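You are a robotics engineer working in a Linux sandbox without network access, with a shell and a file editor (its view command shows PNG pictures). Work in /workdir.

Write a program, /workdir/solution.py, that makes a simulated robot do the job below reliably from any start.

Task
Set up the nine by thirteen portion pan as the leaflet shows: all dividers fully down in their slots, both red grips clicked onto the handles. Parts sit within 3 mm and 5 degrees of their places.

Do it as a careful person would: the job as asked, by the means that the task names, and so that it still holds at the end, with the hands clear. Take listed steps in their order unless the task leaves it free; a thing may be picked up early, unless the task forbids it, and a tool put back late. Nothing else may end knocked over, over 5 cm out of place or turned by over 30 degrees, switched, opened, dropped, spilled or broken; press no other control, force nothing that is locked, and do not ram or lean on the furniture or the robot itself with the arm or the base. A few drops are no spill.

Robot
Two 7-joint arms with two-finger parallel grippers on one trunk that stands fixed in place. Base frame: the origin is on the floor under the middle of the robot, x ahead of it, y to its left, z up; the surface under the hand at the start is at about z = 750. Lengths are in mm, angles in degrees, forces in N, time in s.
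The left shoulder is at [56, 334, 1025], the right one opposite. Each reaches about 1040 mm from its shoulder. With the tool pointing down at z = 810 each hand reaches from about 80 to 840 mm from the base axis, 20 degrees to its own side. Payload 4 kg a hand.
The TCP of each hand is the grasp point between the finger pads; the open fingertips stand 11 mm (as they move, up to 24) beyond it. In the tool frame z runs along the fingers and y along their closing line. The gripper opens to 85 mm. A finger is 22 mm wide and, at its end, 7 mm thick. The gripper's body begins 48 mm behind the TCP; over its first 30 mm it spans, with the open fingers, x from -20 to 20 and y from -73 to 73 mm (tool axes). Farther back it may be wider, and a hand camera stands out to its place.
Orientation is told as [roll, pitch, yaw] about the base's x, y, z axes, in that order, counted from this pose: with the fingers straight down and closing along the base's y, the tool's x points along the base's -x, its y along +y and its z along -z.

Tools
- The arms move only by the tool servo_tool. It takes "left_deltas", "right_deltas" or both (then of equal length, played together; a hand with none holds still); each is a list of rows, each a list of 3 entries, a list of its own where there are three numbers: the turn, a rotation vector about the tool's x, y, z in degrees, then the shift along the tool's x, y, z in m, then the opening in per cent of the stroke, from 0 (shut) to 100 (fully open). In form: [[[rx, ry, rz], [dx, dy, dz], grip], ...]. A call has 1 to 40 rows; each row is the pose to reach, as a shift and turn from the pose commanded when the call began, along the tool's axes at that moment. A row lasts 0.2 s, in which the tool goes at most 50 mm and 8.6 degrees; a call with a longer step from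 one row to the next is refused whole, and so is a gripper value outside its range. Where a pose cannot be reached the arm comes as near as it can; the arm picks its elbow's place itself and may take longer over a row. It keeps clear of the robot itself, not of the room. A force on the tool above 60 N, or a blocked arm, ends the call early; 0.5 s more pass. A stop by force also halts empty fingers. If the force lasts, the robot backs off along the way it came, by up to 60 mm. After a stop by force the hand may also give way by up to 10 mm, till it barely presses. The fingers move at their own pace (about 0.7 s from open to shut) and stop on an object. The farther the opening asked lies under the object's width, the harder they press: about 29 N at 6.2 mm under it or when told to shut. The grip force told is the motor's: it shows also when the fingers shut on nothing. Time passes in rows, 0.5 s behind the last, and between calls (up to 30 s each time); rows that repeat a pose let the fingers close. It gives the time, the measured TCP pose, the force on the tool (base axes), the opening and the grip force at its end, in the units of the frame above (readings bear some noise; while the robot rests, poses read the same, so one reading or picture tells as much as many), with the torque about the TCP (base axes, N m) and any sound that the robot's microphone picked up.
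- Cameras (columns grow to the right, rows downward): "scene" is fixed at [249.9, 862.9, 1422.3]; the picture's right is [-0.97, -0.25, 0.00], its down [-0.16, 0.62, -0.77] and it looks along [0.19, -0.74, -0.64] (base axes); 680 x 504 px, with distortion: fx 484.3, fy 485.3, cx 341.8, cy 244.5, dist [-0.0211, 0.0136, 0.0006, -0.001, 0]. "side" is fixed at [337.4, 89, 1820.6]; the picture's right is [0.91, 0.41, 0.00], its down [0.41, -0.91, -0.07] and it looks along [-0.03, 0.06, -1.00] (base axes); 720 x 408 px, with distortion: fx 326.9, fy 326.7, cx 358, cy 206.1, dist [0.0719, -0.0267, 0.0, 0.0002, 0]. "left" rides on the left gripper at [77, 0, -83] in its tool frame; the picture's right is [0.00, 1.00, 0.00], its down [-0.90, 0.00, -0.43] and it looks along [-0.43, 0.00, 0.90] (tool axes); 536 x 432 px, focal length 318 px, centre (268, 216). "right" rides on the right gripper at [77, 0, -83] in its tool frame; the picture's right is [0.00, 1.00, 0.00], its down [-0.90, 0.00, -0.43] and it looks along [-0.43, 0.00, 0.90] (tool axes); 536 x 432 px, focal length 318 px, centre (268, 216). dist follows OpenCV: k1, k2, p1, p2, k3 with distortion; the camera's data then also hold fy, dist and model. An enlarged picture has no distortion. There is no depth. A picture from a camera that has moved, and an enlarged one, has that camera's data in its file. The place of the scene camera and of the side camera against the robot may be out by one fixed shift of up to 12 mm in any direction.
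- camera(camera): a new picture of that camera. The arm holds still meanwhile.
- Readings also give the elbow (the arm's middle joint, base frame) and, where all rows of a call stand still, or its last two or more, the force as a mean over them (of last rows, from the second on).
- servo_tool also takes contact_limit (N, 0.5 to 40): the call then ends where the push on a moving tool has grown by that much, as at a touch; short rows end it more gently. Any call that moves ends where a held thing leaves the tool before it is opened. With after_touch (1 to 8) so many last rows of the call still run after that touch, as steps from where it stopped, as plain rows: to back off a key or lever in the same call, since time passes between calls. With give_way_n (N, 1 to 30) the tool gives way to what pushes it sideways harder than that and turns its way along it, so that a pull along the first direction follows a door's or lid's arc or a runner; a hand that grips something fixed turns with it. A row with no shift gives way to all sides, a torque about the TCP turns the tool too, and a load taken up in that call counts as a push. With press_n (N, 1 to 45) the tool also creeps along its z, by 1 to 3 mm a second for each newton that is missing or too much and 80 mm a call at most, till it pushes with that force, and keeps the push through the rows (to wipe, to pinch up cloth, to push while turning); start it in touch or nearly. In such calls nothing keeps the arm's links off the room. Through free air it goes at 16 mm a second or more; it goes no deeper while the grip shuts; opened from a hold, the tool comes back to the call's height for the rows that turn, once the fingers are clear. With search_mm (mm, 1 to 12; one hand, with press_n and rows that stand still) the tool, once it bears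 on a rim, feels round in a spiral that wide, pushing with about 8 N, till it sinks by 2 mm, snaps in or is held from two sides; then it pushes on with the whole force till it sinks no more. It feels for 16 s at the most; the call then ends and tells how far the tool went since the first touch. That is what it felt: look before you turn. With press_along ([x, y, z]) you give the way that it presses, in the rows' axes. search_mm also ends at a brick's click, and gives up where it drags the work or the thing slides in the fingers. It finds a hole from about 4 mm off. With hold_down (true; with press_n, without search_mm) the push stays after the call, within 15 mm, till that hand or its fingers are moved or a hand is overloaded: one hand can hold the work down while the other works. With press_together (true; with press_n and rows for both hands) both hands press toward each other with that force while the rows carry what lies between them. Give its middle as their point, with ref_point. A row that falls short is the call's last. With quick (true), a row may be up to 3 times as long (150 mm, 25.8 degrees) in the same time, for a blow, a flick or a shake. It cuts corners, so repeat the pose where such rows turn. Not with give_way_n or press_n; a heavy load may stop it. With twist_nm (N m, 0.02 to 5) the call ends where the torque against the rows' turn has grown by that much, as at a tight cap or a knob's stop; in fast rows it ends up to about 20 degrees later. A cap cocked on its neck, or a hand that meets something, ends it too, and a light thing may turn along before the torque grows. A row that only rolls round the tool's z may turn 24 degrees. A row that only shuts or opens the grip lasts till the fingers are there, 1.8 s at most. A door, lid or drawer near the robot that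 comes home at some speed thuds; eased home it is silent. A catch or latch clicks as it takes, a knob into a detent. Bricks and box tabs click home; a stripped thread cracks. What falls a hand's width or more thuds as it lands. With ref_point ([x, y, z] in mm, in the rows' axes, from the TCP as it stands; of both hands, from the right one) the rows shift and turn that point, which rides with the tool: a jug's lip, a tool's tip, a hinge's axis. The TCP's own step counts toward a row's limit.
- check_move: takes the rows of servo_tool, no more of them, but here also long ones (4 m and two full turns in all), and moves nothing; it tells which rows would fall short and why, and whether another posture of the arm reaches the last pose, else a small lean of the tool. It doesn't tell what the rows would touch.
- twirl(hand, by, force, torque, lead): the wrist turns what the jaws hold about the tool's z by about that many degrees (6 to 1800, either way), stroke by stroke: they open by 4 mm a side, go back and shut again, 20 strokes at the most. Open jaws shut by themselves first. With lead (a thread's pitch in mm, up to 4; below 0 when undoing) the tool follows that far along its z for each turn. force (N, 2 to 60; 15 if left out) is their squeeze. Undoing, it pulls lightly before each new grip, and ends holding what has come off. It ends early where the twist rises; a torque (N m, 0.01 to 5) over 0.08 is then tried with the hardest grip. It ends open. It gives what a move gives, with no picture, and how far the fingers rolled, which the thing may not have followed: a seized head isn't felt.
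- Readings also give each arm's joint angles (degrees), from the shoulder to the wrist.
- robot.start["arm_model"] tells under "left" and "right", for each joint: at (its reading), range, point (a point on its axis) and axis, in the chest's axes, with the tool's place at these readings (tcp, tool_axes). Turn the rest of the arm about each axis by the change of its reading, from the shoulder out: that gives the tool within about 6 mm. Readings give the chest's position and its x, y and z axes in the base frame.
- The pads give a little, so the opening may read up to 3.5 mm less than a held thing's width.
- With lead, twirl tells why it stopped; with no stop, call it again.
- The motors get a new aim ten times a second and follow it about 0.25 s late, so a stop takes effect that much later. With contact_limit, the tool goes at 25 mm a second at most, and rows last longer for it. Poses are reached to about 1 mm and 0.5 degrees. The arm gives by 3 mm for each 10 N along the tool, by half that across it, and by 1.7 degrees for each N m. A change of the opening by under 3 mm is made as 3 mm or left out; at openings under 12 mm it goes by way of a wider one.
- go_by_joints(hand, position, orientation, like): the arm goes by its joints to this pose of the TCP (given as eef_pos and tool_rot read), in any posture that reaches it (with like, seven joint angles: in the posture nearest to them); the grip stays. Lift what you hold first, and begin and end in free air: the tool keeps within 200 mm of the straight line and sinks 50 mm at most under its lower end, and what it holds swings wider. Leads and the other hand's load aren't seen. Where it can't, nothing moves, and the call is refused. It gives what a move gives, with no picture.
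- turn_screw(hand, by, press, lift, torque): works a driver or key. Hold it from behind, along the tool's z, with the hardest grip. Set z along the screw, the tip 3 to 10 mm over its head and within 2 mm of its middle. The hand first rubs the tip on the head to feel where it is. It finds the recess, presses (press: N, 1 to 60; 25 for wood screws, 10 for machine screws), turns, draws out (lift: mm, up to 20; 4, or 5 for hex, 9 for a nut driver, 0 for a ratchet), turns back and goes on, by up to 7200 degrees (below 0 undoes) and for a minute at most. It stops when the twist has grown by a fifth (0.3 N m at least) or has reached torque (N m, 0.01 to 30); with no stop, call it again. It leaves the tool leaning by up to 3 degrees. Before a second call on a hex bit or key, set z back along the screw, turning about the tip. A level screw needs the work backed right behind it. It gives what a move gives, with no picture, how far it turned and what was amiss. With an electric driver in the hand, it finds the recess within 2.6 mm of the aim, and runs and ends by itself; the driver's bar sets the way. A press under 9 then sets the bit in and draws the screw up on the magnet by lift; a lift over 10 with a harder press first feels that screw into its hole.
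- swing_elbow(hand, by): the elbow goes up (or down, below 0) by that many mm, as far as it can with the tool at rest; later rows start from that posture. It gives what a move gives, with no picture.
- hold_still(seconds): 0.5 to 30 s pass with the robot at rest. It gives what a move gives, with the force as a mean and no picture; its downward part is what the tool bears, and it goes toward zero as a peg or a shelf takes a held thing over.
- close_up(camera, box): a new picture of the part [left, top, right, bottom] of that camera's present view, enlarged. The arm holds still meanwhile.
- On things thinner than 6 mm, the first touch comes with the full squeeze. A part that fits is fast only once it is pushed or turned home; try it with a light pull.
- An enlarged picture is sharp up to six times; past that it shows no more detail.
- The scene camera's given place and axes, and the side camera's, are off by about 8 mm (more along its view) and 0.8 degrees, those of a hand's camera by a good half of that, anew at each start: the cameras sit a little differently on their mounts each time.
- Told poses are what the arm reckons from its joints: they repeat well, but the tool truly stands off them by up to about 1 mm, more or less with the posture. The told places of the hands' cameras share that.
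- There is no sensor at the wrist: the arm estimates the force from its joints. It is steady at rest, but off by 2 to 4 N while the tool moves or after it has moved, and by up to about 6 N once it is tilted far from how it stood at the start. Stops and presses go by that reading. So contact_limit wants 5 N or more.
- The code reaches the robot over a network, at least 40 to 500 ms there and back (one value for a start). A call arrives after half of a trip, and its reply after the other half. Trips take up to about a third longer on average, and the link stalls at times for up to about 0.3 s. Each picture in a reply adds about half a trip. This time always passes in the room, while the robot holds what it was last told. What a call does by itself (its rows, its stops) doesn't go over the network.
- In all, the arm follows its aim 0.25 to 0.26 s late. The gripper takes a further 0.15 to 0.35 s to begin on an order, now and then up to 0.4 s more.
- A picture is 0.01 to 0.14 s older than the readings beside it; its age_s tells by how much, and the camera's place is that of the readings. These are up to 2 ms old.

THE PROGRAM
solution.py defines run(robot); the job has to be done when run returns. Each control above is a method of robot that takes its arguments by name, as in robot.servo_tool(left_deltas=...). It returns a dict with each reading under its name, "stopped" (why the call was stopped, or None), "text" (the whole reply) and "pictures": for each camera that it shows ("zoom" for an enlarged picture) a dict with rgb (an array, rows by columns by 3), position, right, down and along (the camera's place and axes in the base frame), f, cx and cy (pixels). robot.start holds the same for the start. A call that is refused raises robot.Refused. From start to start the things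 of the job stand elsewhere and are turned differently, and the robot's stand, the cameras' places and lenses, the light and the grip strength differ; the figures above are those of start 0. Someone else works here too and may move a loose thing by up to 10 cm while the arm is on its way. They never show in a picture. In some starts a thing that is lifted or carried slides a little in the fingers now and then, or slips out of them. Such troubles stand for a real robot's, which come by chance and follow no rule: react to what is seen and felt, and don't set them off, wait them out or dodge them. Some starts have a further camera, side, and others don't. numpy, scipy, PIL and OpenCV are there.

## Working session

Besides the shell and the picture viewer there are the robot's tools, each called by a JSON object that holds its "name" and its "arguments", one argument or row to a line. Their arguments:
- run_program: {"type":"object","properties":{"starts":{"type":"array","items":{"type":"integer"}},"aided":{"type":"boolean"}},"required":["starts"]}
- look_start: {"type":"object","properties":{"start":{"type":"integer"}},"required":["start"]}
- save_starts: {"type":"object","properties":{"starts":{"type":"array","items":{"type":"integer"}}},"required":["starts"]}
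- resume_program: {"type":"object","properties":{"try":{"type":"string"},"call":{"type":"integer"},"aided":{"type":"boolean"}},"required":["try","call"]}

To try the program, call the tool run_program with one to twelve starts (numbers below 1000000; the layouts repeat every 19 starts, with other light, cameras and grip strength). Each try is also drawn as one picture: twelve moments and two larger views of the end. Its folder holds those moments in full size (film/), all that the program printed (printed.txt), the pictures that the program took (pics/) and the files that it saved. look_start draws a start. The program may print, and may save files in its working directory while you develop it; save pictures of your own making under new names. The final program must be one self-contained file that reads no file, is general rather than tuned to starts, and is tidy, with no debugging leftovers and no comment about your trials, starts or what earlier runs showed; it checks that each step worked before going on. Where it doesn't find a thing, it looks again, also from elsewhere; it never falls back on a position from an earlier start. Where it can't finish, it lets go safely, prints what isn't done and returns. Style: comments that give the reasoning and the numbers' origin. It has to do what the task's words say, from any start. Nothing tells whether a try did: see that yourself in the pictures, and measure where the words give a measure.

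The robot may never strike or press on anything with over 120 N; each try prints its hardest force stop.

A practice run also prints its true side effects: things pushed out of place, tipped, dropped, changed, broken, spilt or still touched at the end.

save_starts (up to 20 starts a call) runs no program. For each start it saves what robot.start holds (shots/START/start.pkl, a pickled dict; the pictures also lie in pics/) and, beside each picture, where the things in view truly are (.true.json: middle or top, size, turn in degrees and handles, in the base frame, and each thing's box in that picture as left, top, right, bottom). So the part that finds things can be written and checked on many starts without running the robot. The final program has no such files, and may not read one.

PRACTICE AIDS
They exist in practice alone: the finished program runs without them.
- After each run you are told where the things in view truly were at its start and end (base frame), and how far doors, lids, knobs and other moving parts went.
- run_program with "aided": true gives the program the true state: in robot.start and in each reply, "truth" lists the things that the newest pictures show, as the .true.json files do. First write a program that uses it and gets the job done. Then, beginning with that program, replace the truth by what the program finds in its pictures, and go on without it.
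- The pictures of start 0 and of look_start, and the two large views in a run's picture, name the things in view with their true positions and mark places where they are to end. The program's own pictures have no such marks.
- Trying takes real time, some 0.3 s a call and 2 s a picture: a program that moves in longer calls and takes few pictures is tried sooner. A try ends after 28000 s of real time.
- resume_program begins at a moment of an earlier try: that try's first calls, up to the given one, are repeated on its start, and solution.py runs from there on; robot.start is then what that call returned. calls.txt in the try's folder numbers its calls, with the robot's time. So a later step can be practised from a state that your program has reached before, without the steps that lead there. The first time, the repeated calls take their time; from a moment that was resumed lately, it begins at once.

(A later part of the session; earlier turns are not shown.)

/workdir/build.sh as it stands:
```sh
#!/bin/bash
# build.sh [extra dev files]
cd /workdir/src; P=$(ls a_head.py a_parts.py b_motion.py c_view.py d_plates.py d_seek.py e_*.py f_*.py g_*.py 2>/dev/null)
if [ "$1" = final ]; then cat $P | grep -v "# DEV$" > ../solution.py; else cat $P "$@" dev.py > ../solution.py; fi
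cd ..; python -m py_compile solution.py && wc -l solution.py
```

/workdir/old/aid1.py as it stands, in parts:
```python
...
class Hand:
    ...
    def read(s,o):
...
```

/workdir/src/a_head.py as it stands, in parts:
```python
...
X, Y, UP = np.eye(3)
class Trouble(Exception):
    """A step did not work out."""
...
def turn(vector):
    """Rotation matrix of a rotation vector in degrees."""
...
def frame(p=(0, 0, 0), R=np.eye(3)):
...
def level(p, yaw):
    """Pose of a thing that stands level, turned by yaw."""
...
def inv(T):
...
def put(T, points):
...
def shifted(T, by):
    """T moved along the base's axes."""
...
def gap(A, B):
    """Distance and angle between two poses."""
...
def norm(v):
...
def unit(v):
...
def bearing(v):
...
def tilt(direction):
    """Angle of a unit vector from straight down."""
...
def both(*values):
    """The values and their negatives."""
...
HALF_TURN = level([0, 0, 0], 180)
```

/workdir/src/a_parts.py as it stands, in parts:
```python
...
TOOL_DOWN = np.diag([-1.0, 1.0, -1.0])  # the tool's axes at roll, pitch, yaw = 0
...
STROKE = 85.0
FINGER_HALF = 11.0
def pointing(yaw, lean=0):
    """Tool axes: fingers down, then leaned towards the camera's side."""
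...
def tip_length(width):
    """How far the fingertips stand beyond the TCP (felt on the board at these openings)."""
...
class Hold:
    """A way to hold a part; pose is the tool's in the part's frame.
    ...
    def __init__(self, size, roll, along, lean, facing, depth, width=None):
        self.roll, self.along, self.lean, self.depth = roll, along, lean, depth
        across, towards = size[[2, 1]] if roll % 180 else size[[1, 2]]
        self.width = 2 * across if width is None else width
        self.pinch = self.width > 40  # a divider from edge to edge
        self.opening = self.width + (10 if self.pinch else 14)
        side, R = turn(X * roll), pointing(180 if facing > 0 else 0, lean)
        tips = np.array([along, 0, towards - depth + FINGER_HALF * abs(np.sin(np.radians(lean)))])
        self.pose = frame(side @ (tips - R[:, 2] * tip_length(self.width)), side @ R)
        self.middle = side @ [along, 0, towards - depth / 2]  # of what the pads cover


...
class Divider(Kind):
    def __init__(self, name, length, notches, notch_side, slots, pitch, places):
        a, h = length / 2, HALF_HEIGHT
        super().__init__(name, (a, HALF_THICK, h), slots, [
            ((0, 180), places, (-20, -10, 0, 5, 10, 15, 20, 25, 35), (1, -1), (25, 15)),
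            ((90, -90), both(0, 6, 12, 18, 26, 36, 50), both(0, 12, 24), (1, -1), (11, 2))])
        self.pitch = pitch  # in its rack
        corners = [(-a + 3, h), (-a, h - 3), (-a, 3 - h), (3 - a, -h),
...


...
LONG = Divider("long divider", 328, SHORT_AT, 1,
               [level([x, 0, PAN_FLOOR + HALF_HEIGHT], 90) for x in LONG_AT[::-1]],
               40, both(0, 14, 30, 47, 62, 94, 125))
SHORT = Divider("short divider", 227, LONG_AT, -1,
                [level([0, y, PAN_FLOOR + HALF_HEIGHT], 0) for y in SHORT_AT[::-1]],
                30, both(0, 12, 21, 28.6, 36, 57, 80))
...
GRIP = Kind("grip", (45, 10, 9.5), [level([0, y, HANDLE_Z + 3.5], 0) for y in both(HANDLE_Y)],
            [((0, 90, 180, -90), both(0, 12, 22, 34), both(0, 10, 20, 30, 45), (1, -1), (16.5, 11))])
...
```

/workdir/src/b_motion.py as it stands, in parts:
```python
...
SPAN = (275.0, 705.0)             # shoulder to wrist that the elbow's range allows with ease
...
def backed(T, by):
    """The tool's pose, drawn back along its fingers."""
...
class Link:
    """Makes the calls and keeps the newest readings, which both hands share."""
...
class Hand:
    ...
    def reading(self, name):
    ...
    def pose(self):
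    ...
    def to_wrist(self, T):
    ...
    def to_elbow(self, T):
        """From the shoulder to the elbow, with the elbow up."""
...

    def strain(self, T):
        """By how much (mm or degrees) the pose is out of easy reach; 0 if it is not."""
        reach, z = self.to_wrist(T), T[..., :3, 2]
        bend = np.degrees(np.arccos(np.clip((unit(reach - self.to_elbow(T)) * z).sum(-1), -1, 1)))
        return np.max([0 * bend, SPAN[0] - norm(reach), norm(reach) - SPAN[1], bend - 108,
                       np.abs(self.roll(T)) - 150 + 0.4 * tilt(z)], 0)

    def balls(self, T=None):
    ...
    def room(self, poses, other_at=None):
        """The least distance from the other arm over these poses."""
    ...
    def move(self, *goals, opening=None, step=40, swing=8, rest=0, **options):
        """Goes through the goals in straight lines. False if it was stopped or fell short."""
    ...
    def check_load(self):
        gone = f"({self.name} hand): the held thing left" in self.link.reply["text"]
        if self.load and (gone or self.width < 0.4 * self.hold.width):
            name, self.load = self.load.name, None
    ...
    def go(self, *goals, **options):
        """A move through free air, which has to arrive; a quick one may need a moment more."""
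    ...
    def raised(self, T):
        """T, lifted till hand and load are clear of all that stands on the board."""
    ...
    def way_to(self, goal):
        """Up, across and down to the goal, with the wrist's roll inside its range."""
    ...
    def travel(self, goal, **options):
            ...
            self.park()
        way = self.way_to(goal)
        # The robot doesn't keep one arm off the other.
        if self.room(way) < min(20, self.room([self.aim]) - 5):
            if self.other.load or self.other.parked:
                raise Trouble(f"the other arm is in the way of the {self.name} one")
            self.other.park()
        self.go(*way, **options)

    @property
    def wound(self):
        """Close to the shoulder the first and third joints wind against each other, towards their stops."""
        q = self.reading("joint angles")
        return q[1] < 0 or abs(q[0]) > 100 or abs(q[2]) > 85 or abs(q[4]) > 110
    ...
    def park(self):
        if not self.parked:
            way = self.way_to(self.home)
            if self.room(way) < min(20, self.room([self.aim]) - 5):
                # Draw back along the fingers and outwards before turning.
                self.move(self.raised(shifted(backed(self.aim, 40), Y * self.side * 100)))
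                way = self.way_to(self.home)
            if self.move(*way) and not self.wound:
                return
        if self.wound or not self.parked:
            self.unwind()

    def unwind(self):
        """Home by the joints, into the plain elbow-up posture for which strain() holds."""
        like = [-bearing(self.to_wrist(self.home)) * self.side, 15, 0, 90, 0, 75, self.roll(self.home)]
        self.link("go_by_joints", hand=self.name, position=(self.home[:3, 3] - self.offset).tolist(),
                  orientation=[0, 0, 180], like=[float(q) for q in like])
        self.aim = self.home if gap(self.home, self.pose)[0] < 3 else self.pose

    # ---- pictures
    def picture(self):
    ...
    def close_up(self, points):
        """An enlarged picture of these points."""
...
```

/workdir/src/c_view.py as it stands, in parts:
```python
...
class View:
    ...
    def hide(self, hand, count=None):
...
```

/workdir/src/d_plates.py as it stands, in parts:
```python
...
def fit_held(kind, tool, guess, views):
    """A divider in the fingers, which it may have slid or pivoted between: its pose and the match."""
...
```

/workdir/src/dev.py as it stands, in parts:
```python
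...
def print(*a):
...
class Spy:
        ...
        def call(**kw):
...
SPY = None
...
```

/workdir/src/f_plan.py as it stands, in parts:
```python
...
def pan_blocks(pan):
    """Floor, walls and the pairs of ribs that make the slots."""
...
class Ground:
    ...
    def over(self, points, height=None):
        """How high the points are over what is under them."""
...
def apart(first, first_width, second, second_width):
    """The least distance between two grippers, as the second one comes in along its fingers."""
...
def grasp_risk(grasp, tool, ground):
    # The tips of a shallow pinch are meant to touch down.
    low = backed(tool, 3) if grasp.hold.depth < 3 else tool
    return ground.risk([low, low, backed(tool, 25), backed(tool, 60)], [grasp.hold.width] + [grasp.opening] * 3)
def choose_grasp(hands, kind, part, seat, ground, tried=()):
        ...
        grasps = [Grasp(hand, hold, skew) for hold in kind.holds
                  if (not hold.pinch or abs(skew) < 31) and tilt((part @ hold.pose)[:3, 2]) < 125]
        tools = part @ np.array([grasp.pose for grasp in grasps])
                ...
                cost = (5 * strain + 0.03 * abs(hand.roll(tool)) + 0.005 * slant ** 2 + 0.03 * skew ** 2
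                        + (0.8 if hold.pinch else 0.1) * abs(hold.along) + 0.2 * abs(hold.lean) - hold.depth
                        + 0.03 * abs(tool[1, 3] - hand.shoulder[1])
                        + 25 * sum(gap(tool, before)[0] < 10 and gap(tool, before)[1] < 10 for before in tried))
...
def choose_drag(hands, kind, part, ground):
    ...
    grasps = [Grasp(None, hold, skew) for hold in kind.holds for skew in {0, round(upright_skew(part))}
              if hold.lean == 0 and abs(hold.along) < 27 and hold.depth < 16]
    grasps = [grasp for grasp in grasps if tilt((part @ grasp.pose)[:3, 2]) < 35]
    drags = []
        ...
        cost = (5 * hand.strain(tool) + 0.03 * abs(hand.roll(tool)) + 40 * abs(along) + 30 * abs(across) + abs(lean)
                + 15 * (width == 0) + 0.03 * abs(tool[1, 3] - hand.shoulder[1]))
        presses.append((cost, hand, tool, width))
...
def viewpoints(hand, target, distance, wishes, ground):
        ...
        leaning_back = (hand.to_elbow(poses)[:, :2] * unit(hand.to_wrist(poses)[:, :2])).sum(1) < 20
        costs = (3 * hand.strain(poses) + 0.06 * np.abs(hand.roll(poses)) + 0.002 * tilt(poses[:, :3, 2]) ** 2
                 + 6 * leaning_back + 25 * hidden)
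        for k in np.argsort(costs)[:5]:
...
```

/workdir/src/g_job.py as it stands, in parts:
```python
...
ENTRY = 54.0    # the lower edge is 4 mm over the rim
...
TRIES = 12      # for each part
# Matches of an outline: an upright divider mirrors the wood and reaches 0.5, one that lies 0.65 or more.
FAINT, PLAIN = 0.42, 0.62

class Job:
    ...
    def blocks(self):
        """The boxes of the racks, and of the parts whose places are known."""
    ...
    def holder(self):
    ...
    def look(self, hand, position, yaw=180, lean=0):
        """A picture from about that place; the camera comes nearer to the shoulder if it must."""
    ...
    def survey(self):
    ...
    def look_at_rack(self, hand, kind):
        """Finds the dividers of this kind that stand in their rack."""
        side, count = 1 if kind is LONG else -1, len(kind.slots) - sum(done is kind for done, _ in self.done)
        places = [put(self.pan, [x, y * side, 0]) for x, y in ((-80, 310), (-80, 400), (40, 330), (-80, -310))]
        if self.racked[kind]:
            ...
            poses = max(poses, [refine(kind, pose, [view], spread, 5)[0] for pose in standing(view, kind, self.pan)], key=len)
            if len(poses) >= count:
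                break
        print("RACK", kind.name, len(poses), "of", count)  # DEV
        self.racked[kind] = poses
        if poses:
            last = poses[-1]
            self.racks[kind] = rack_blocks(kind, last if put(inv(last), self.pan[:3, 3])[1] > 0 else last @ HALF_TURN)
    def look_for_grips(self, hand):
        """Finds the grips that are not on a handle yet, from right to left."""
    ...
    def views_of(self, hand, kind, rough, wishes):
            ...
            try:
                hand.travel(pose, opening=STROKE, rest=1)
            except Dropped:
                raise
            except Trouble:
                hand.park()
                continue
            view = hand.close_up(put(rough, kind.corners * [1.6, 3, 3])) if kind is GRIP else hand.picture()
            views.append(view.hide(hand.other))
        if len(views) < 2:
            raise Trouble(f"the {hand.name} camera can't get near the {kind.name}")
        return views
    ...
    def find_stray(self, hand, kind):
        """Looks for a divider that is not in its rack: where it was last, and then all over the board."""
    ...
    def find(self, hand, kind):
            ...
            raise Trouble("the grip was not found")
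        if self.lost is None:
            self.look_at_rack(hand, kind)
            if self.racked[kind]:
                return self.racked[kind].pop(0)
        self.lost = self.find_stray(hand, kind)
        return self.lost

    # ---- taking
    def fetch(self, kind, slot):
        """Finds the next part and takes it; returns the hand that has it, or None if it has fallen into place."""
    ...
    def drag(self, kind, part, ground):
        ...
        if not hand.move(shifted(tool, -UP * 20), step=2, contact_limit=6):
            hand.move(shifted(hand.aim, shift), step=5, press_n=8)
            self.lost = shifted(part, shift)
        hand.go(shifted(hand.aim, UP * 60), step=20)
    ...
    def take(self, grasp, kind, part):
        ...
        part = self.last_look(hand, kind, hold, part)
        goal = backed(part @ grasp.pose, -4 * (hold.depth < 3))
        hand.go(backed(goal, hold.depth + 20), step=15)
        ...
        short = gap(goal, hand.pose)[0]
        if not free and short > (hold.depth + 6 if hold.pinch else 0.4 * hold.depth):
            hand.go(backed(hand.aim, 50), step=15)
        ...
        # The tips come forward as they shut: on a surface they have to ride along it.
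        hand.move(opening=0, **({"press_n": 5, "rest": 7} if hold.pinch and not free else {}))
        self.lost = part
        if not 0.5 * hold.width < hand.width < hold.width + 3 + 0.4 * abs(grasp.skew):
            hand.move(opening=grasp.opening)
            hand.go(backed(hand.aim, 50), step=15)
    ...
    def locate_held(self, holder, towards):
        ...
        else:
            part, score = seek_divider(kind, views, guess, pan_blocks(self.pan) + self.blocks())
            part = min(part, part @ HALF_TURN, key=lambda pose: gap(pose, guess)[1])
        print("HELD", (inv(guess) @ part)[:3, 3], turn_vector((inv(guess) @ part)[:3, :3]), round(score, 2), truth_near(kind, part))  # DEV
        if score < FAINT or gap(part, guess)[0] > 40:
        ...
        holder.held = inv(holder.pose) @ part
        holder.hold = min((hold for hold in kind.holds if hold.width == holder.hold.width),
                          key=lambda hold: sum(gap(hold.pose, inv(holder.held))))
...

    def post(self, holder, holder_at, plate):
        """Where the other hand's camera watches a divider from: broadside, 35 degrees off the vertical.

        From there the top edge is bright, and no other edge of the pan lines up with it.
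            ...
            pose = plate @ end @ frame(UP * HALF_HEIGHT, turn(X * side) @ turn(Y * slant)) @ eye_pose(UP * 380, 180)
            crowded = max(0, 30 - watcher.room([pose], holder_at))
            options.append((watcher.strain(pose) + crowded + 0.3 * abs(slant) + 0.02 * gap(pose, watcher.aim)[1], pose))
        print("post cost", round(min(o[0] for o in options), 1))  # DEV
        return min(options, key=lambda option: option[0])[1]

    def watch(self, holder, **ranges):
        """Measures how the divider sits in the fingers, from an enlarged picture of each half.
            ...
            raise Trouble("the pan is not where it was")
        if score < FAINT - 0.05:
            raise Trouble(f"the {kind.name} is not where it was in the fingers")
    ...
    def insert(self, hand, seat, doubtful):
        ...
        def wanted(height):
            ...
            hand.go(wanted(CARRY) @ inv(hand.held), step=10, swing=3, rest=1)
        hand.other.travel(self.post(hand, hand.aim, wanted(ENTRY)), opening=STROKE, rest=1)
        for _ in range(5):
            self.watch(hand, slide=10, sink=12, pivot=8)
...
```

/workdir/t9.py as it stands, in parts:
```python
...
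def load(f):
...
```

View /workdir/v/a.png

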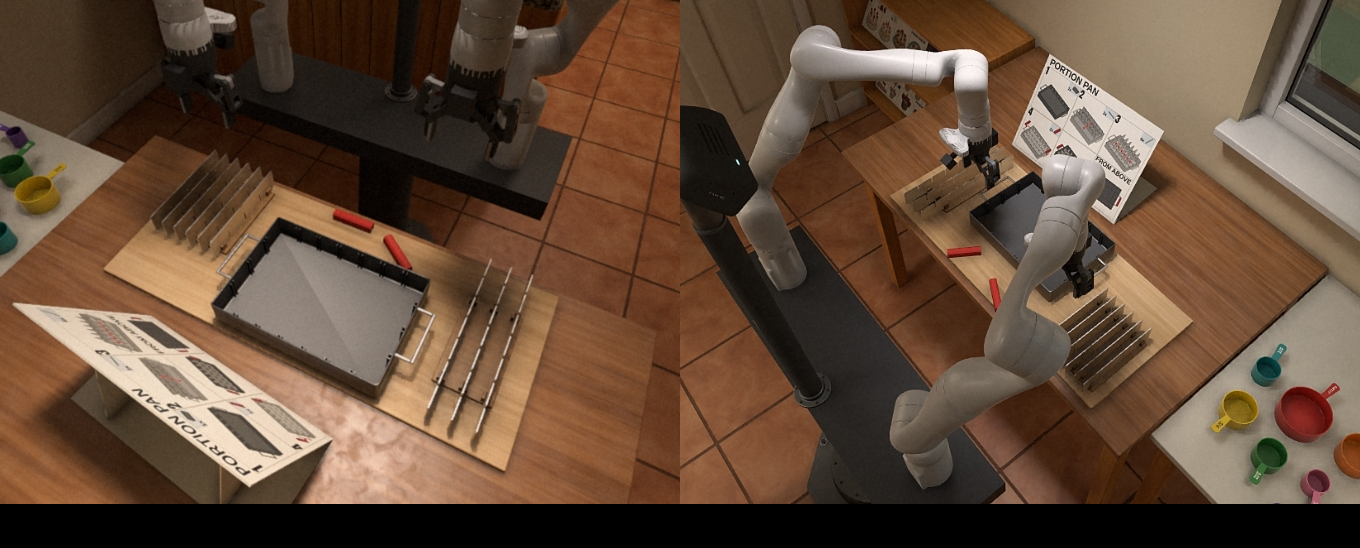

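```bash
cd /workdir && cat > src/x_pinch.py <<'E'


def true_part(job, hand, kind, near):
    job.look(hand, near + [-20, 0, 260])
    t = min((t for t in SPY.truth if t['name'] == kind.name), key=lambda t: norm(t['centre'] - near))
    return level([*t['centre'][:2], near[2]], t['yaw']) @ frame(R=turn(X * 90)), t

def run(robot):
    job = Job(robot); job.survey()
    kind = SHORT if int(robot.start['right_eef_pos'][0]) % 2 else LONG
    hand = job.fetch(kind, kind.slots[0]); hand.other.park()
    home = put(job.pan, [-60, 500 if kind is LONG else -550, -11])
    spot = level(home + UP * 18, 0) @ frame(R=turn(X * 45))
    spot = min((spot, spot @ HALF_TURN), key=lambda s: hand.strain(s @ inv(hand.held)) + .01 * abs(hand.roll(s @ inv(hand.held))))
    hand.travel(shifted(spot, UP * 30) @ inv(hand.held)); hand.move(shifted(hand.aim, -UP * 32), step=3, contact_limit=6)
    hand.load = None; hand.move(opening=20); hand.move(backed(hand.aim, 60)); hand.park()
    near = home.copy()
    def tool_for(part, lean, depth=2, width=None):
        holds = [Hold(kind.size, r, 0, lean, f, depth, width) for r in (90, -90) for f in (1, -1)]
        hold = min((h for h in holds if tilt((part @ h.pose)[:3, 2]) < 60), key=lambda h: hand.strain(part @ h.pose) + .01 * abs(hand.roll(part @ h.pose)))
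        return part @ hold.pose
    trials = [(lean, mode, target) for target in (0, 44) for lean in (0, 6, 12, 22, 35) for mode in ('p5', 'p2', 'none', 'p12') if target == 0 or mode == 'p5']
    for lean, mode, target in trials:
        try:
            part, t = true_part(job, hand, kind, near)
            near = part[:3, 3]
            tool = tool_for(part, lean)
            hand.travel(backed(tool, 20), opening=56, rest=2)
            free = hand.move(backed(tool, -8), step=2, contact_limit=7); z0 = hand.pose[2, 3] - tool[2, 3]; f0 = hand.reading('wrist_force')[2]
            if mode == 'none': hand.move(opening=target)
            else:
                hand.move(opening=56, press_n=int(mode[1:]), rest=3)
                hand.move(opening=target, press_n=int(mode[1:]), rest=7)
            w1, z1, f1 = hand.width, hand.pose[2, 3] - tool[2, 3], hand.reading('wrist_force')[2]
            low = hand.pose; out = [w1]
            if w1 > 45:
                hand.move(shifted(low, UP * 12), step=4, rest=1); out.append(hand.width)
                for roll in (15, 30, 45):
                    if hand.width > 45:
                        c = frame(near + UP * 32, part[:3, :3]); up = shifted(low, UP * 32)
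                        hand.move(up, c @ frame(R=turn(X * roll)) @ inv(c) @ up, up, step=30, swing=6, rest=1); out.append(hand.width)
                if hand.width > 45:
                    hand.move(shifted(low, UP * 32 + home - near), shifted(low, UP * 2 + home - near), step=10); near = home.copy(); out.append(hand.width)
            hand.move(opening=56); hand.move(shifted(hand.aim, UP * 40), step=20)
            print('RES', kind.name[0], lean, mode, target, 'free', free, round(z0, 1), round(f0), '|', round(z1, 1), round(f1), out, t['tilt'], near - home)
            part, t = true_part(job, hand, kind, near); near = part[:3, 3]
            if norm(near - home) > 15:
                force, step, width = [(8, 5, 30), (15, 5, 30), (8, 2, 30), (15, 5, 0), (4, 5, 30), (25, 5, 30)][DR[0] % 6]; DR[0] += 1
                tool = tool_for(part, 0, 0, width); hand.travel(backed(tool, 15), opening=width, rest=2)
                hand.move(backed(tool, -8), step=2, contact_limit=6); hand.move(press_n=force, rest=5); a = hand.pose
                hand.move(shifted(hand.aim, home - near), step=step, rest=2, press_n=force); b = hand.pose
                hand.move(shifted(hand.aim, UP * 40), step=20)
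                new = true_part(job, hand, kind, home)[0][:3, 3]
                print('RES drag', force, step, width, 'want', home - near, 'hand', (b - a)[:3, 3], 'got', new - near); near = new
        except Trouble as e: print('RES', lean, mode, target, e)
DR = [0]
E
./build.sh x_pinch.py
```

```text
2065 solution.py
```

{"name": "run_program", "arguments": {
  "starts": [16,14],
  "aided": true
}}

```text
start 16: the program ran to its end; ended at 880 s after 463 calls; force stops 0; side effects: none; picture: runs/013_start16/film.png
truly, at the start (base frame, mm): portion pan middle [645.0, -20.0, 789.0], turned -89.0 degrees; long divider middle [592.0, 313.0, 793.0], turned 1.0 degrees; long divider middle [592.0, 273.0, 793.0], turned 1.0 degrees; long divider middle [593.0, 233.0, 793.0], turned 1.0 degrees; short divider middle [540.0, -271.0, 793.0], turned 1.0 degrees; short divider middle [540.0, -301.0, 793.0], turned 1.0 degrees; short divider middle [541.0, -331.0, 793.0], turned 1.0 degrees; short divider middle [541.0, -361.0, 793.0], turned 1.0 degrees; short divider middle [541.0, -391.0, 793.0], turned 1.0 degrees; short divider middle [542.0, -421.0, 793.0], turned 1.0 degrees; silicone grip middle [455.0, 75.0, 771.0], turned -123.0 degrees; silicone grip middle [437.0, -85.0, 771.0], turned 152.0 degrees; beech pastry board middle [596.0, -42.0, 756.0], turned -89.0 degrees; long divider holder middle [592.0, 273.0, 773.0], turned -89.0 degrees; short divider holder middle [541.0, -346.0, 773.0], turned -89.0 degrees; pan leaflet middle [924.0, 110.0, 883.0], turned -86.0 degrees
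truly, at the end (base frame, mm): portion pan middle [645.0, -20.0, 789.0], turned -89.0 degrees; long divider middle [592.0, 313.0, 793.0], turned 1.0 degrees; long divider middle [592.0, 273.0, 793.0], turned 1.0 degrees; long divider middle [583.0, 486.0, 751.0], turned -23.0 degrees; short divider middle [540.0, -271.0, 793.0], turned 1.0 degrees; short divider middle [540.0, -301.0, 793.0], turned 1.0 degrees; short divider middle [541.0, -331.0, 793.0], turned 1.0 degrees; short divider middle [541.0, -361.0, 793.0], turned 1.0 degrees; short divider middle [541.0, -391.0, 793.0], turned 1.0 degrees; short divider middle [542.0, -421.0, 793.0], turned 1.0 degrees; silicone grip middle [455.0, 75.0, 771.0], turned -123.0 degrees; silicone grip middle [437.0, -85.0, 771.0], turned 152.0 degrees; long divider holder middle [592.0, 273.0, 773.0], turned -89.0 degrees; short divider holder middle [541.0, -346.0, 773.0], turned -89.0 degrees

start 14: the program ran to its end; ended at 87 s after 42 calls; force stops 0; side effects: pan short1 is still touched; picture: runs/013_start14/film.png
truly, at the start (base frame, mm): portion pan middle [595.0, 194.0, 789.0], turned -90.0 degrees; long divider middle [543.0, 527.0, 793.0], turned 0.0 degrees; long divider middle [543.0, 487.0, 793.0], turned 0.0 degrees; long divider middle [543.0, 447.0, 793.0], turned 0.0 degrees; short divider middle [490.0, -57.0, 793.0], turned 0.0 degrees; short divider middle [490.0, -87.0, 793.0], turned 0.0 degrees; short divider middle [490.0, -117.0, 793.0], turned 0.0 degrees; short divider middle [490.0, -147.0, 793.0], turned 0.0 degrees; short divider middle [490.0, -177.0, 793.0], turned 0.0 degrees; short divider middle [491.0, -207.0, 793.0], turned 0.0 degrees; silicone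 grip middle [410.0, 256.0, 771.0], turned 0.0 degrees; silicone grip middle [394.0, 8.0, 771.0], turned 121.0 degrees; long divider holder middle [543.0, 487.0, 773.0], turned -90.0 degrees; short divider holder middle [490.0, -132.0, 773.0], turned -90.0 degrees; beech pastry board middle [546.0, 172.0, 756.0], turned -90.0 degrees
truly, at the end (base frame, mm): portion pan middle [595.0, 194.0, 789.0], turned -90.0 degrees; long divider middle [543.0, 527.0, 793.0], turned 0.0 degrees; long divider middle [543.0, 487.0, 793.0], turned 0.0 degrees; long divider middle [543.0, 447.0, 793.0], turned 0.0 degrees; short divider middle [489.0, -56.0, 864.0], turned 1.0 degrees; short divider middle [490.0, -87.0, 793.0], turned 0.0 degrees; short divider middle [490.0, -117.0, 793.0], turned 0.0 degrees; short divider middle [490.0, -147.0, 793.0], turned 0.0 degrees; short divider middle [490.0, -177.0, 793.0], turned 0.0 degrees; short divider middle [491.0, -207.0, 793.0], turned 0.0 degrees; silicone grip middle [410.0, 256.0, 771.0], turned 0.0 degrees; silicone grip middle [394.0, 8.0, 771.0], turned 121.0 degrees; short divider holder middle [490.0, -132.0, 773.0], turned -90.0 degrees; beech pastry board middle [546.0, 172.0, 756.0], turned -90.0 degrees; plastic measure middle [610.0, -584.0, 753.0], turned 178.0 degrees; pan leaflet middle [896.0, 98.0, 883.0], turned -97.0 degrees
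Traceback (most recent call last):
  File "solution.py", line 2062, in run
    try: _run(SPY)
         ~~~~^^^^^
  File "solution.py", line 1977, in run
    hand.travel(shifted(spot, UP * 30) @ inv(hand.held)); hand.move(shifted(hand.aim, -UP * 32), step=3, contact_limit=6)
    ~~~~~~~~~~~^^^^^^^^^^^^^^^^^^^^^^^^^^^^^^^^^^^^^^^^^
  File "solution.py", line 424, in travel
    raise Trouble(f"the other arm is in the way of the {self.name} one")
<run_path>.Trouble: the other arm is in the way of the left one
```

```bash
cd /workdir && grep -h RES runs/013_start1[46]/log.txt | sed -E 's/ +/ /g; s/free False //; s/RES //'
```

```text
l 0 p5 0 -2.1 1 | 4.2 1 [0.0] 90 [-3.3 -5.9 0. ]
l 0 p2 0 -2.0 2 | 3.9 2 [0.0] 90 [-2.3 -6.9 0. ]
l 0 none 0 -1.9 2 | 3.9 10 [0.0] 90 [-2.3 -7.9 0. ]
l 0 p12 0 -1.7 2 | 4.5 1 [4.4] 90 [-2.3 -8.9 0. ]
l 6 p5 0 -2.1 1 | -0.0 5 [46.0, 46.0, 46.0, 19.2] 90 [-0.3 -8.9 0. ]
drag 8 5 30 want [ -0.7 -16.1 0. ] hand [ 0.8 -14. 0. ] got [ 0. -10. 0.]
l 6 p2 0 -2.1 0 | -0.0 2 [46.0, 46.0, 46.0, 34.8] 90 [0.7 6.1 0. ]
drag 15 5 30 want [ -1.7 -26.1 0. ] hand [ 1.3 -20.9 -0.4] got [ -1. -17. 0.]
l 6 none 0 -1.9 1 | 0.2 3 [46.0, 46.0, 46.0, 34.4] 90 [0.7 9.1 0. ]
drag 8 2 30 want [ -2.7 -28.1 0. ] hand [ -2. -24.7 -0.4] got [ -1. -15. 0.]
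l 6 p12 0 -2.0 2 | 0.2 11 [46.0, 46.0, 46.0, 0.0] 90 [ 1.7 13.1 0. ]
drag 15 5 0 want [ -4.7 -35.1 0. ] hand [ -1.5 -30.3 0.1] got [ -5. -33. 0.]
l 12 p5 0 -1.8 2 | -0.1 5 [46.0, 46.0, 46.0, 0.0] 90 [-0.3 2.1 0. ]
drag 4 5 30 want [ -2.7 -22.1 0. ] hand [ -2.1 -21.2 0.2] got [ -1. -16. 0.]
l 12 p2 0 -2.0 1 | -0.0 2 [46.0, 46.0, 46.0, 24.3] 90 [1.7 6.1 0. ]
drag 25 5 30 want [ -4.7 -22.1 0. ] hand [ -1. -10.3 -1.6] got [ 87. -52. 0.]
l 12 none 0 -1.8 1 | 0.1 5 [46.0, 46.0, 46.0, 0.0] 90 [ 91.7 -29.9 0. ]
drag 8 5 30 want [-94.7 10.9 0. ] hand [-92.3 10.7 -0.2] got [-87. 11. 0.]
l 12 p12 0 -2.0 1 | -0.1 13 [46.0, 46.0, 46.0, 46.0, 46.0, 46.0] 90 [0. 0. 0.]
l 22 p5 0 -2.0 1 | 0.2 5 [46.0, 46.0, 46.0, 46.0, 8.0] 90 [0.7 0.1 0. ]
drag 15 5 30 want [ -6.7 -20.1 0. ] hand [ -3. -17.7 -0.6] got [ -4. -15. 0.]
l 22 p2 0 -1.8 0 | -0.0 3 [46.0, 46.0, 46.0, 0.0] 90 [2.7 5.1 0. ]
drag 8 2 30 want [ -8.7 -25.1 0. ] hand [ -6.9 -22.9 -0.1] got [ -4. -15. 0.]
l 22 none 0 -1.9 1 | -0.0 5 [46.0, 46.0, 46.0, 46.0, 26.8] 90 [ 4.7 10.1 0. ]
drag 15 5 0 want [-12.7 -30.1 0. ] hand [ -8. -25.3 -0.2] got [-12. -28. 0.]
l 22 p12 0 -1.7 1 | 0.1 13 [46.0, 46.0, 46.0, 46.0, 46.0, 46.0] 90 [0. 0. 0.]
l 35 p5 0 -1.6 0 | -0.1 5 [46.0, 46.0, 46.0, 46.0, 46.0, 46.0] 90 [0. 0. 0.]
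l 35 p2 0 -1.5 1 | -0.0 4 [46.0, 46.0, 46.0, 46.0, 46.0, 46.0] 90 [0. 0. 0.]
l 35 none 0 -1.3 1 | 0.1 5 [46.0, 46.0, 46.0, 46.0, 46.0, 46.0] 90 [0. 0. 0.]
l 35 p12 0 -1.6 0 | -0.0 12 [46.0, 46.0, 46.0, 46.0, 46.0, 46.0] 90 [0. 0. 0.]
l 0 p5 44 -2.2 2 | 2.3 6 [42.0] 90 [0.7 0.1 0. ]
l 6 p5 44 -1.9 1 | -0.1 5 [46.0, 46.0, 46.0, 44.1] 90 [ 0.7 -0.9 0. ]
l 12 p5 44 -1.8 1 | -0.2 6 [46.0, 46.0, 46.0, 44.8] 90 [ 1.7 13.1 0. ]
drag 4 5 30 want [ -4.7 -30.1 0. ] hand [ -5. -29.8 -0.3] got [ -3. -20. 0.]
l 22 p5 44 -1.9 1 | 0.2 6 [46.0, 46.0, 46.0, 46.0, 44.1] 90 [ 1.7 10.1 0. ]
drag 25 5 30 want [ -7.7 -22.1 0. ] hand [-0.7 -9.7 1.1] got [ -2. -10. 0.]
l 35 p5 44 -1.9 1 | -0.2 6 [46.0, 46.0, 46.0, 46.0, 44.1] 90 [ 5.7 12.1 0. ]
drag 8 5 30 want [-12.7 -24.1 0. ] hand [-11.6 -22. -0.2] got [ -9. -17. 0.]
```

```bash
cd /workdir && cp -r src old/src_011 && python - <<'E'
import re
def sub(f,a,b,n=1):
    s=open('src/'+f).read(); assert s.count(a)>=1,(f,a); open('src/'+f,'w').write(s.replace(a,b) if n==0 else s.replace(a,b,n))
# holds
sub('a_parts.py','''        self.opening = self.width + (10 if self.pinch else 14)
        side, R = turn(X * roll), pointing(180 if facing > 0 else 0, lean)
        tips = np.array([along, 0, towards - depth + FINGER_HALF * abs(np.sin(np.radians(lean)))])
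''','''        self.shallow = self.pinch and depth < 3  # and off what it lies flat on
        self.opening = self.width + (10 if self.pinch else 14)
        self.closed = self.width - 9 if self.pinch else 0  # the full squeeze needs 6.2 mm
        side, R = turn(X * roll), pointing(180 if facing > 0 else 0, lean)
        corner = R[:, 0] * FINGER_HALF * np.sign(np.round(R[2, 0], 3))  # from a tip's lower corner to its middle
        tips = np.array([along, 0, towards - depth]) + corner * [self.shallow, 0, 1]
''')
sub('a_parts.py','''            ((90, -90), both(0, 6, 12, 18, 26, 36, 50), both(0, 12, 24), (1, -1), (11, 2))])
''','''            ((90, -90), both(0, 6, 12, 18, 26, 36, 50), both(0, 12, 24), (1, -1), [11]),
            # Flat fingertips slide over a 2 mm edge; their corners hold it, the better the more they lean.
            ((90, -90), both(0, 6, 12, 18, 26, 36, 50), both(15, 25, 35), (1, -1), [2])])
''')
sub('b_motion.py','self.width < 0.4 * self.hold.width','self.width < (self.hold.width + self.hold.closed) / 2 - 0.2')
sub('b_motion.py','''        way = self.way_to(goal)
        # The robot doesn't keep one arm off the other.
        if self.room(way) < min(20, self.room([self.aim]) - 5):
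            if self.other.load or self.other.parked:
                raise Trouble(f"the other arm is in the way of the {self.name} one")
            self.other.park()
        self.go(*way, **options)
''','''        for hand in (self.other, self):
            if self.crowded(goal) and not hand.load:
                hand.park()
        if self.crowded(goal):
            raise Trouble(f"the other arm is in the way of the {self.name} one")
        self.go(*self.way_to(goal), **options)

    def visit(self, goal):
        """Takes the open hand to a place to look from; False if it can't get there."""
        try:
            self.travel(goal, opening=STROKE, rest=1)
        except Dropped:
            raise
        except Trouble:
            self.park()
            return False
        return True

    def crowded(self, goal):
        """Whether the way leads too near the other arm; the robot doesn't keep the two apart."""
        return self.room(self.way_to(goal)) < min(20, self.room([self.aim]) - 5)
''')
sub('b_motion.py','''            way = self.way_to(self.home)
            if self.room(way) < min(20, self.room([self.aim]) - 5):
                # Draw back along the fingers and outwards before turning.
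                self.move(self.raised(shifted(backed(self.aim, 40), Y * self.side * 100)))
                way = self.way_to(self.home)
            if self.move(*way) and not self.wound:
                return
        if self.wound or not self.parked:
            self.unwind()
''','''            if self.crowded(self.home):
                # Draw back along the fingers and outwards before turning.
                self.move(self.raised(shifted(backed(self.aim, 40), Y * self.side * 100)))
            self.move(*self.way_to(self.home))
        if not self.parked or (self.wound and not self.load):
            self.unwind()
''')
sub('b_motion.py','''        like = [-bearing(self.to_wrist(self.home)) * self.side, 15, 0, 90, 0, 75, self.roll(self.home)]
        self.link("go_by_joints", hand=self.name, position=(self.home[:3, 3] - self.offset).tolist(),
                  orientation=[0, 0, 180], like=[float(q) for q in like])
        self.aim = self.home if gap(self.home, self.pose)[0] < 3 else self.pose
''','''        plain = np.array([-bearing(self.to_wrist(self.home)) * self.side, 15, 0, 90, 0, 75, self.roll(self.home)])
        if not self.go_by_joints(self.home, plain):
            # A wide change of posture takes the tool too far off its line for one call.
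            for q in np.linspace(self.reading("joint angles"), plain, 5)[1:-1]:
                stop = self.pose_at(q)
                self.go_by_joints(shifted(stop, UP * max(0, self.home[2, 3] - stop[2, 3])), q)
            if not self.go_by_joints(self.home, plain) and not self.parked:
                raise Trouble(f"the {self.name} arm can't get back")

    def go_by_joints(self, goal, like):
        try:
            self.link("go_by_joints", hand=self.name, position=(goal[:3, 3] - self.offset).tolist(), like=like.tolist(),
                      orientation=Rotation.from_matrix(goal[:3, :3] @ TOOL_DOWN).as_euler("xyz", degrees=True).tolist())
        except Trouble:
            return False
        self.aim = goal if max(gap(goal, self.pose)) < 3 else self.pose
        self.check_load()
        return self.aim is goal

    def pose_at(self, q):
        """The tool's pose at these joint angles."""
        model = self.link.robot.start["arm_model"][self.name]
        T = frame(UP * self.shoulder[2])
        for by, point, axis in zip(q - model["at"], np.array(model["point"]), np.array(model["axis"])):
            T = T @ frame(point, turn(axis * by)) @ frame(-point)
        return T @ frame(model["tcp"], np.transpose(model["tool_axes"]))
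''')
sub('f_plan.py','if grasp.hold.depth < 3 else tool','if grasp.hold.shallow else tool')
sub('f_plan.py','''                        + (0.8 if hold.pinch else 0.1) * abs(hold.along) + 0.2 * abs(hold.lean) - hold.depth
''','''                        + (0.8 if hold.pinch else 0.1) * abs(hold.along) - hold.depth
                        + (1.5 * (35 - abs(hold.lean)) if hold.shallow else 0.2 * abs(hold.lean))
''')
sub('f_plan.py','''              if hold.lean == 0 and abs(hold.along) < 27 and hold.depth < 16]
    grasps = [grasp for grasp in grasps if tilt((part @ grasp.pose)[:3, 2]) < 35]''','''              if abs(hold.lean) == 25 * hold.shallow and abs(hold.along) < 27 and hold.depth < 16]
    grasps = [grasp for grasp in grasps if tilt((part @ grasp.pose)[:3, 2]) < 40]''')
sub('f_plan.py','+ 15 * (width == 0)','+ 0.5 * width')
sub('f_plan.py','''        costs = (3 * hand.strain(poses) + 0.06 * np.abs(hand.roll(poses)) + 0.002 * tilt(poses[:, :3, 2]) ** 2
                 + 6 * leaning_back + 25 * hidden)''','''        costs = (3 * hand.strain(poses) + 0.06 * np.abs(hand.roll(poses)) + 0.002 * tilt(poses[:, :3, 2]) ** 2
                 + 6 * leaning_back + 25 * hidden + 0.4 * np.maximum(0, 20 - hand.bend(poses)))''')
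sub('b_motion.py','''    def strain(self, T):
        """By how much (mm or degrees) the pose is out of easy reach; 0 if it is not."""
        reach, z = self.to_wrist(T), T[..., :3, 2]
        bend = np.degrees(np.arccos(np.clip((unit(reach - self.to_elbow(T)) * z).sum(-1), -1, 1)))
        return np.max([0 * bend, SPAN[0] - norm(reach), norm(reach) - SPAN[1], bend - 108,
                       np.abs(self.roll(T)) - 150 + 0.4 * tilt(z)], 0)
''','''    def bend(self, T):
        """The wrist's angle; below 0 it is bent backwards, and on the way there it may flip over."""
        upper, z = self.to_elbow(T), T[..., :3, 2]
        fore = unit(self.to_wrist(T) - upper)
        inwards = (np.cross(np.cross(upper, fore), fore) * z).sum(-1)
        return np.copysign(np.degrees(np.arccos(np.clip((fore * z).sum(-1), -1, 1))), inwards + 1e-9)

    def strain(self, T):
        """By how much (mm or degrees) the pose is out of easy reach; 0 if it is not."""
        reach = norm(self.to_wrist(T))
        return np.max([0 * reach, SPAN[0] - reach, reach - SPAN[1], np.abs(self.bend(T)) - 108,
                       np.abs(self.roll(T)) - 150 + 0.4 * tilt(T[..., :3, 2])], 0)
''')
g='g_job.py'
sub(g,'''            try:
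                hand.travel(pose, opening=STROKE, rest=1)
            except Dropped:
                raise
            except Trouble:
                hand.park()
                continue
            view = hand.close_up(put(rough, kind.corners * [1.6, 3, 3])) if kind is GRIP else hand.picture()
            views.append(view.hide(hand.other))
''','''            if hand.visit(pose):
                view = hand.close_up(put(rough, kind.corners * [1.6, 3, 3])) if kind is GRIP else hand.picture()
                views.append(view.hide(hand.other))
''')
sub(g,'''        goal = backed(part @ grasp.pose, -4 * (hold.depth < 3))''','''        goal = backed(part @ grasp.pose, -6 * hold.shallow)''')
sub(g,'''        if not free and short > (hold.depth + 6 if hold.pinch else 0.4 * hold.depth):''','''        if not free and short > (hold.depth + 7 if hold.pinch else 0.4 * hold.depth):''')
sub(g,'''        hand.move(opening=0, **({"press_n": 5, "rest": 7} if hold.pinch and not free else {}))
        self.lost = part
        if not 0.5 * hold.width < hand.width < hold.width + 3 + 0.4 * abs(grasp.skew):
''','''        riding = {"press_n": 10, "rest": 4} if hold.shallow or (hold.pinch and not free) else {}
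        if riding:
            hand.move(**riding)
        hand.move(opening=hold.closed, **riding)
        self.lost = part
        if not (hold.width + hold.closed) / 2 < hand.width < hold.width + 3 + 0.4 * abs(grasp.skew):
''')
sub(g,'''            part, score = seek_divider(kind, views, guess, pan_blocks(self.pan) + self.blocks())
            part = min(part, part @ HALF_TURN, key=lambda pose: gap(pose, guess)[1])
''','''            # This also checks the side of the notches.
            fits = [fit_held(kind, holder.pose, guess @ frame(R=turn(X * roll)), views) for roll in (0, 180)]
            part, score = fits[int(fits[1][1] > fits[0][1] + 0.04)]
''')
sub(g,'''        holder.hold = min((hold for hold in kind.holds if hold.width == holder.hold.width),''','''        holder.hold = min((hold for hold in kind.holds if hold.width == holder.hold.width),''')
sub(g,'''    def post(self, holder, holder_at, plate):
        """Where the other hand's camera watches a divider from: broadside, 35 degrees off the vertical.
''','''    def post_watcher(self, holder, plate):
        """Takes the other hand's camera to where it watches a divider: broadside, 35 degrees off the vertical.
''')
sub(g,'watcher.room([pose], holder_at)','watcher.room([pose])')
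sub(g,'''        return min(options, key=lambda option: option[0])[1]

    def watch''','''        if not any(watcher.visit(pose) for _, pose in sorted(options, key=lambda option: option[0])[:4]):
            raise Trouble(f"the {watcher.name} camera can't get near the divider")

    def watch''')
sub(g,'''        hand.other.travel(self.post(hand, hand.aim, wanted(ENTRY)), opening=STROKE, rest=1)
''','''        self.post_watcher(hand, wanted(ENTRY))
''')
sub(g,'''            hand.move(shifted(hand.aim, shift), step=5, press_n=8)
''','''            hand.move(press_n=10, rest=3)
            # Arm and fingers bend by some millimetres before the part moves.
            hand.move(shifted(hand.aim, shift + unit(shift) * (3 + width / 6)), step=5, rest=1, press_n=10)
''')
sub(g,'''        if self.lost is None:
            self.look_at_rack(hand, kind)
            if self.racked[kind]:
                return self.racked[kind].pop(0)
        self.lost = self.find_stray(hand, kind)
''','''        self.look_at_rack(hand, kind)
        if self.lost is None and self.racked[kind]:
            return self.racked[kind].pop(0)
        self.look_for_grips(hand)
        self.lost = self.find_stray(hand, kind)
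''')
sub(g,'''        side, count = 1 if kind is LONG else -1, len(kind.slots) - sum(done is kind for done, _ in self.done)
''','''        side, stray = 1 if kind is LONG else -1, self.lost is not None
        count = len(kind.slots) - sum(done is kind for done, _ in self.done) - stray
''')
sub(g,'''        self.racked[kind] = poses
        if poses:
''','''        if stray:
            # They are taken from the pan's side, so the stray one is the nearest; it may also hide another.
            poses = poses[len(poses) - count:] if len(poses) >= count else self.racked[kind]
        self.racked[kind] = poses
        if poses:
''')
sub(g,'''            if len(poses) >= count:
                break
''','''            if len(poses) >= count or stray:
                break
''')
sub(g,'''FAINT, PLAIN = 0.42, 0.62''','''FAINT, PLAIN = 0.44, 0.54''')
sub(g,'''an upright divider mirrors the wood and reaches 0.5, one that lies 0.65 or more.''','''an upright divider mirrors the wood and reaches 0.5, one that lies 0.55 or more.''')
sub(g,'score < FAINT - 0.05','score < FAINT - 0.08')
E
cat > src/x_dump.py <<'E'


# dev: samples for offline work
def _freeze(v): return dict(rgb=v.rgb.astype(np.uint8),told=v.told,f=v.f,centre=v.centre,open=v.open,lens=v.hand.lens,offset=v.hand.offset,name=v.hand.name)
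_seek=seek_divider
def seek_divider(kind,views,rough,known):
    r=_seek(kind,views,rough,known)
    pickle.dump(dict(kind=kind.name,views=[_freeze(v) for v in views],rough=rough,known=known,result=r,truth=SPY.truth),open(f'seek{SPY.n:04d}.pkl','wb')); return r
_choose=choose_grasp
def choose_grasp(hands,kind,part,seat,ground,tried=()):
    r=_choose(hands,kind,part,seat,ground,tried); j=DUMP['job']
    if j.lost is not None: pickle.dump(dict(kind=kind.name,part=part,seat=seat,pan=j.pan,blocks=j.blocks(),tried=tried,hands=[h.name for h in hands],giver=j.holder and (j.holder.name,j.holder.pose,j.holder.width)),open(f'plan{SPY.n:04d}.pkl','wb'))
    return r
DUMP={}
_survey=Job.survey
def survey(self): DUMP['job']=self; _survey(self)
Job.survey=survey
E
./build.sh x_dump.py && python - <<'E'
from off import *
s=pickle.load(open('shots/3/start.pkl','rb'))
class R: start=s
link=Link(R); L,Rr=Hand(link,'left'),Hand(link,'right')
for h in (L,Rr):
    q=np.array(h.reading('joint angles')); print(gap(h.pose_at(q),h.pose), h.bend(h.pose),q[5])
    plain=np.array([-bearing(h.to_wrist(h.home))*h.side,15,0,90,0,75,h.roll(h.home)]); print(h.pose_at(plain)[:3,3],gap(h.pose_at(plain),h.home))
for q0 in ([-65,43,-94,87,43,95,-25],[-65,39,-88,86,-141,-92,158]):
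    print([Rr.pose_at(q)[:3,3].round() for q in np.linspace(q0,plain,5)])
for q in ([51,22,9,132,13,-16,69],[73,35,42,89,-26,50,5],[-69,25,-70,137,-9,-14,86],[-13,58,-39,88,-33,50,36]): print(L.bend(L.pose_at(np.array(q))))
for h in SHORT.holds:
    if h.shallow and h.along==0 and h.roll==90: print(h.lean, put(h.pose,[[11,0,tip_length(46)],[-11,0,tip_length(46)]]).round(1).tolist())
E
```

```text
2076 solution.py
(0.5321226460692486, 0.058946982810554806) 77.27472581998305 80.8
[ 454.67  450.01 1040.55] (19.998291279487614, 0.005176919399794627)
(0.527760537233657, 0.12464725608396945) 81.99952514499353 85.3
[ 454.77 -449.88 1040.65] (19.93337304624267, 0.008577490440948953)
[array([ 447., -450., 1059.]), array([ 437., -427., 1016.]), array([ 432., -422.,  999.]), array([ 439., -430., 1008.]), array([ 455., -450., 1041.])]
[array([ 450., -454., 1061.]), array([ 687., -547., 1125.]), array([ 791., -440., 1221.]), array([ 702., -336., 1122.]), array([ 455., -450., 1041.])]
-15.686625618748655
46.577534430176634
-27.398560830744504
69.1501769178356
-35 [[0.0, 1.0, -0.0], [-18.0, -11.6, 0.0]]
-35 [[0.0, 1.0, -0.0], [18.0, -11.6, 0.0]]
-25 [[-0.0, 1.0, -0.0], [-19.9, -8.3, 0.0]]
-25 [[0.0, 1.0, -0.0], [19.9, -8.3, 0.0]]
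-15 [[0.0, 1.0, -0.0], [-21.3, -4.7, 0.0]]
-15 [[0.0, 1.0, -0.0], [21.3, -4.7, 0.0]]
15 [[21.3, -4.7, -0.0], [0.0, 1.0, 0.0]]
15 [[-21.3, -4.7, 0.0], [0.0, 1.0, -0.0]]
25 [[19.9, -8.3, -0.0], [0.0, 1.0, 0.0]]
25 [[-19.9, -8.3, 0.0], [-0.0, 1.0, -0.0]]
35 [[18.0, -11.6, -0.0], [0.0, 1.0, 0.0]]
35 [[-18.0, -11.6, 0.0], [0.0, 1.0, -0.0]]
```

```bash
cd /workdir && python - <<'E'
s=open('src/f_plan.py').read()
a='''                  if (not hold.pinch or abs(skew) < 31) and tilt((part @ hold.pose)[:3, 2]) < 125]'''
b='''                  if not (hold.pinch and (giver or abs(skew) > 31)) and tilt((part @ hold.pose)[:3, 2]) < 125]'''
assert a in s; open('src/f_plan.py','w').write(s.replace(a,b))
E
./build.sh x_dump.py; rm -f runs/00[0-9]_*/replies.pkl.bak
```

```text
2076 solution.py
```

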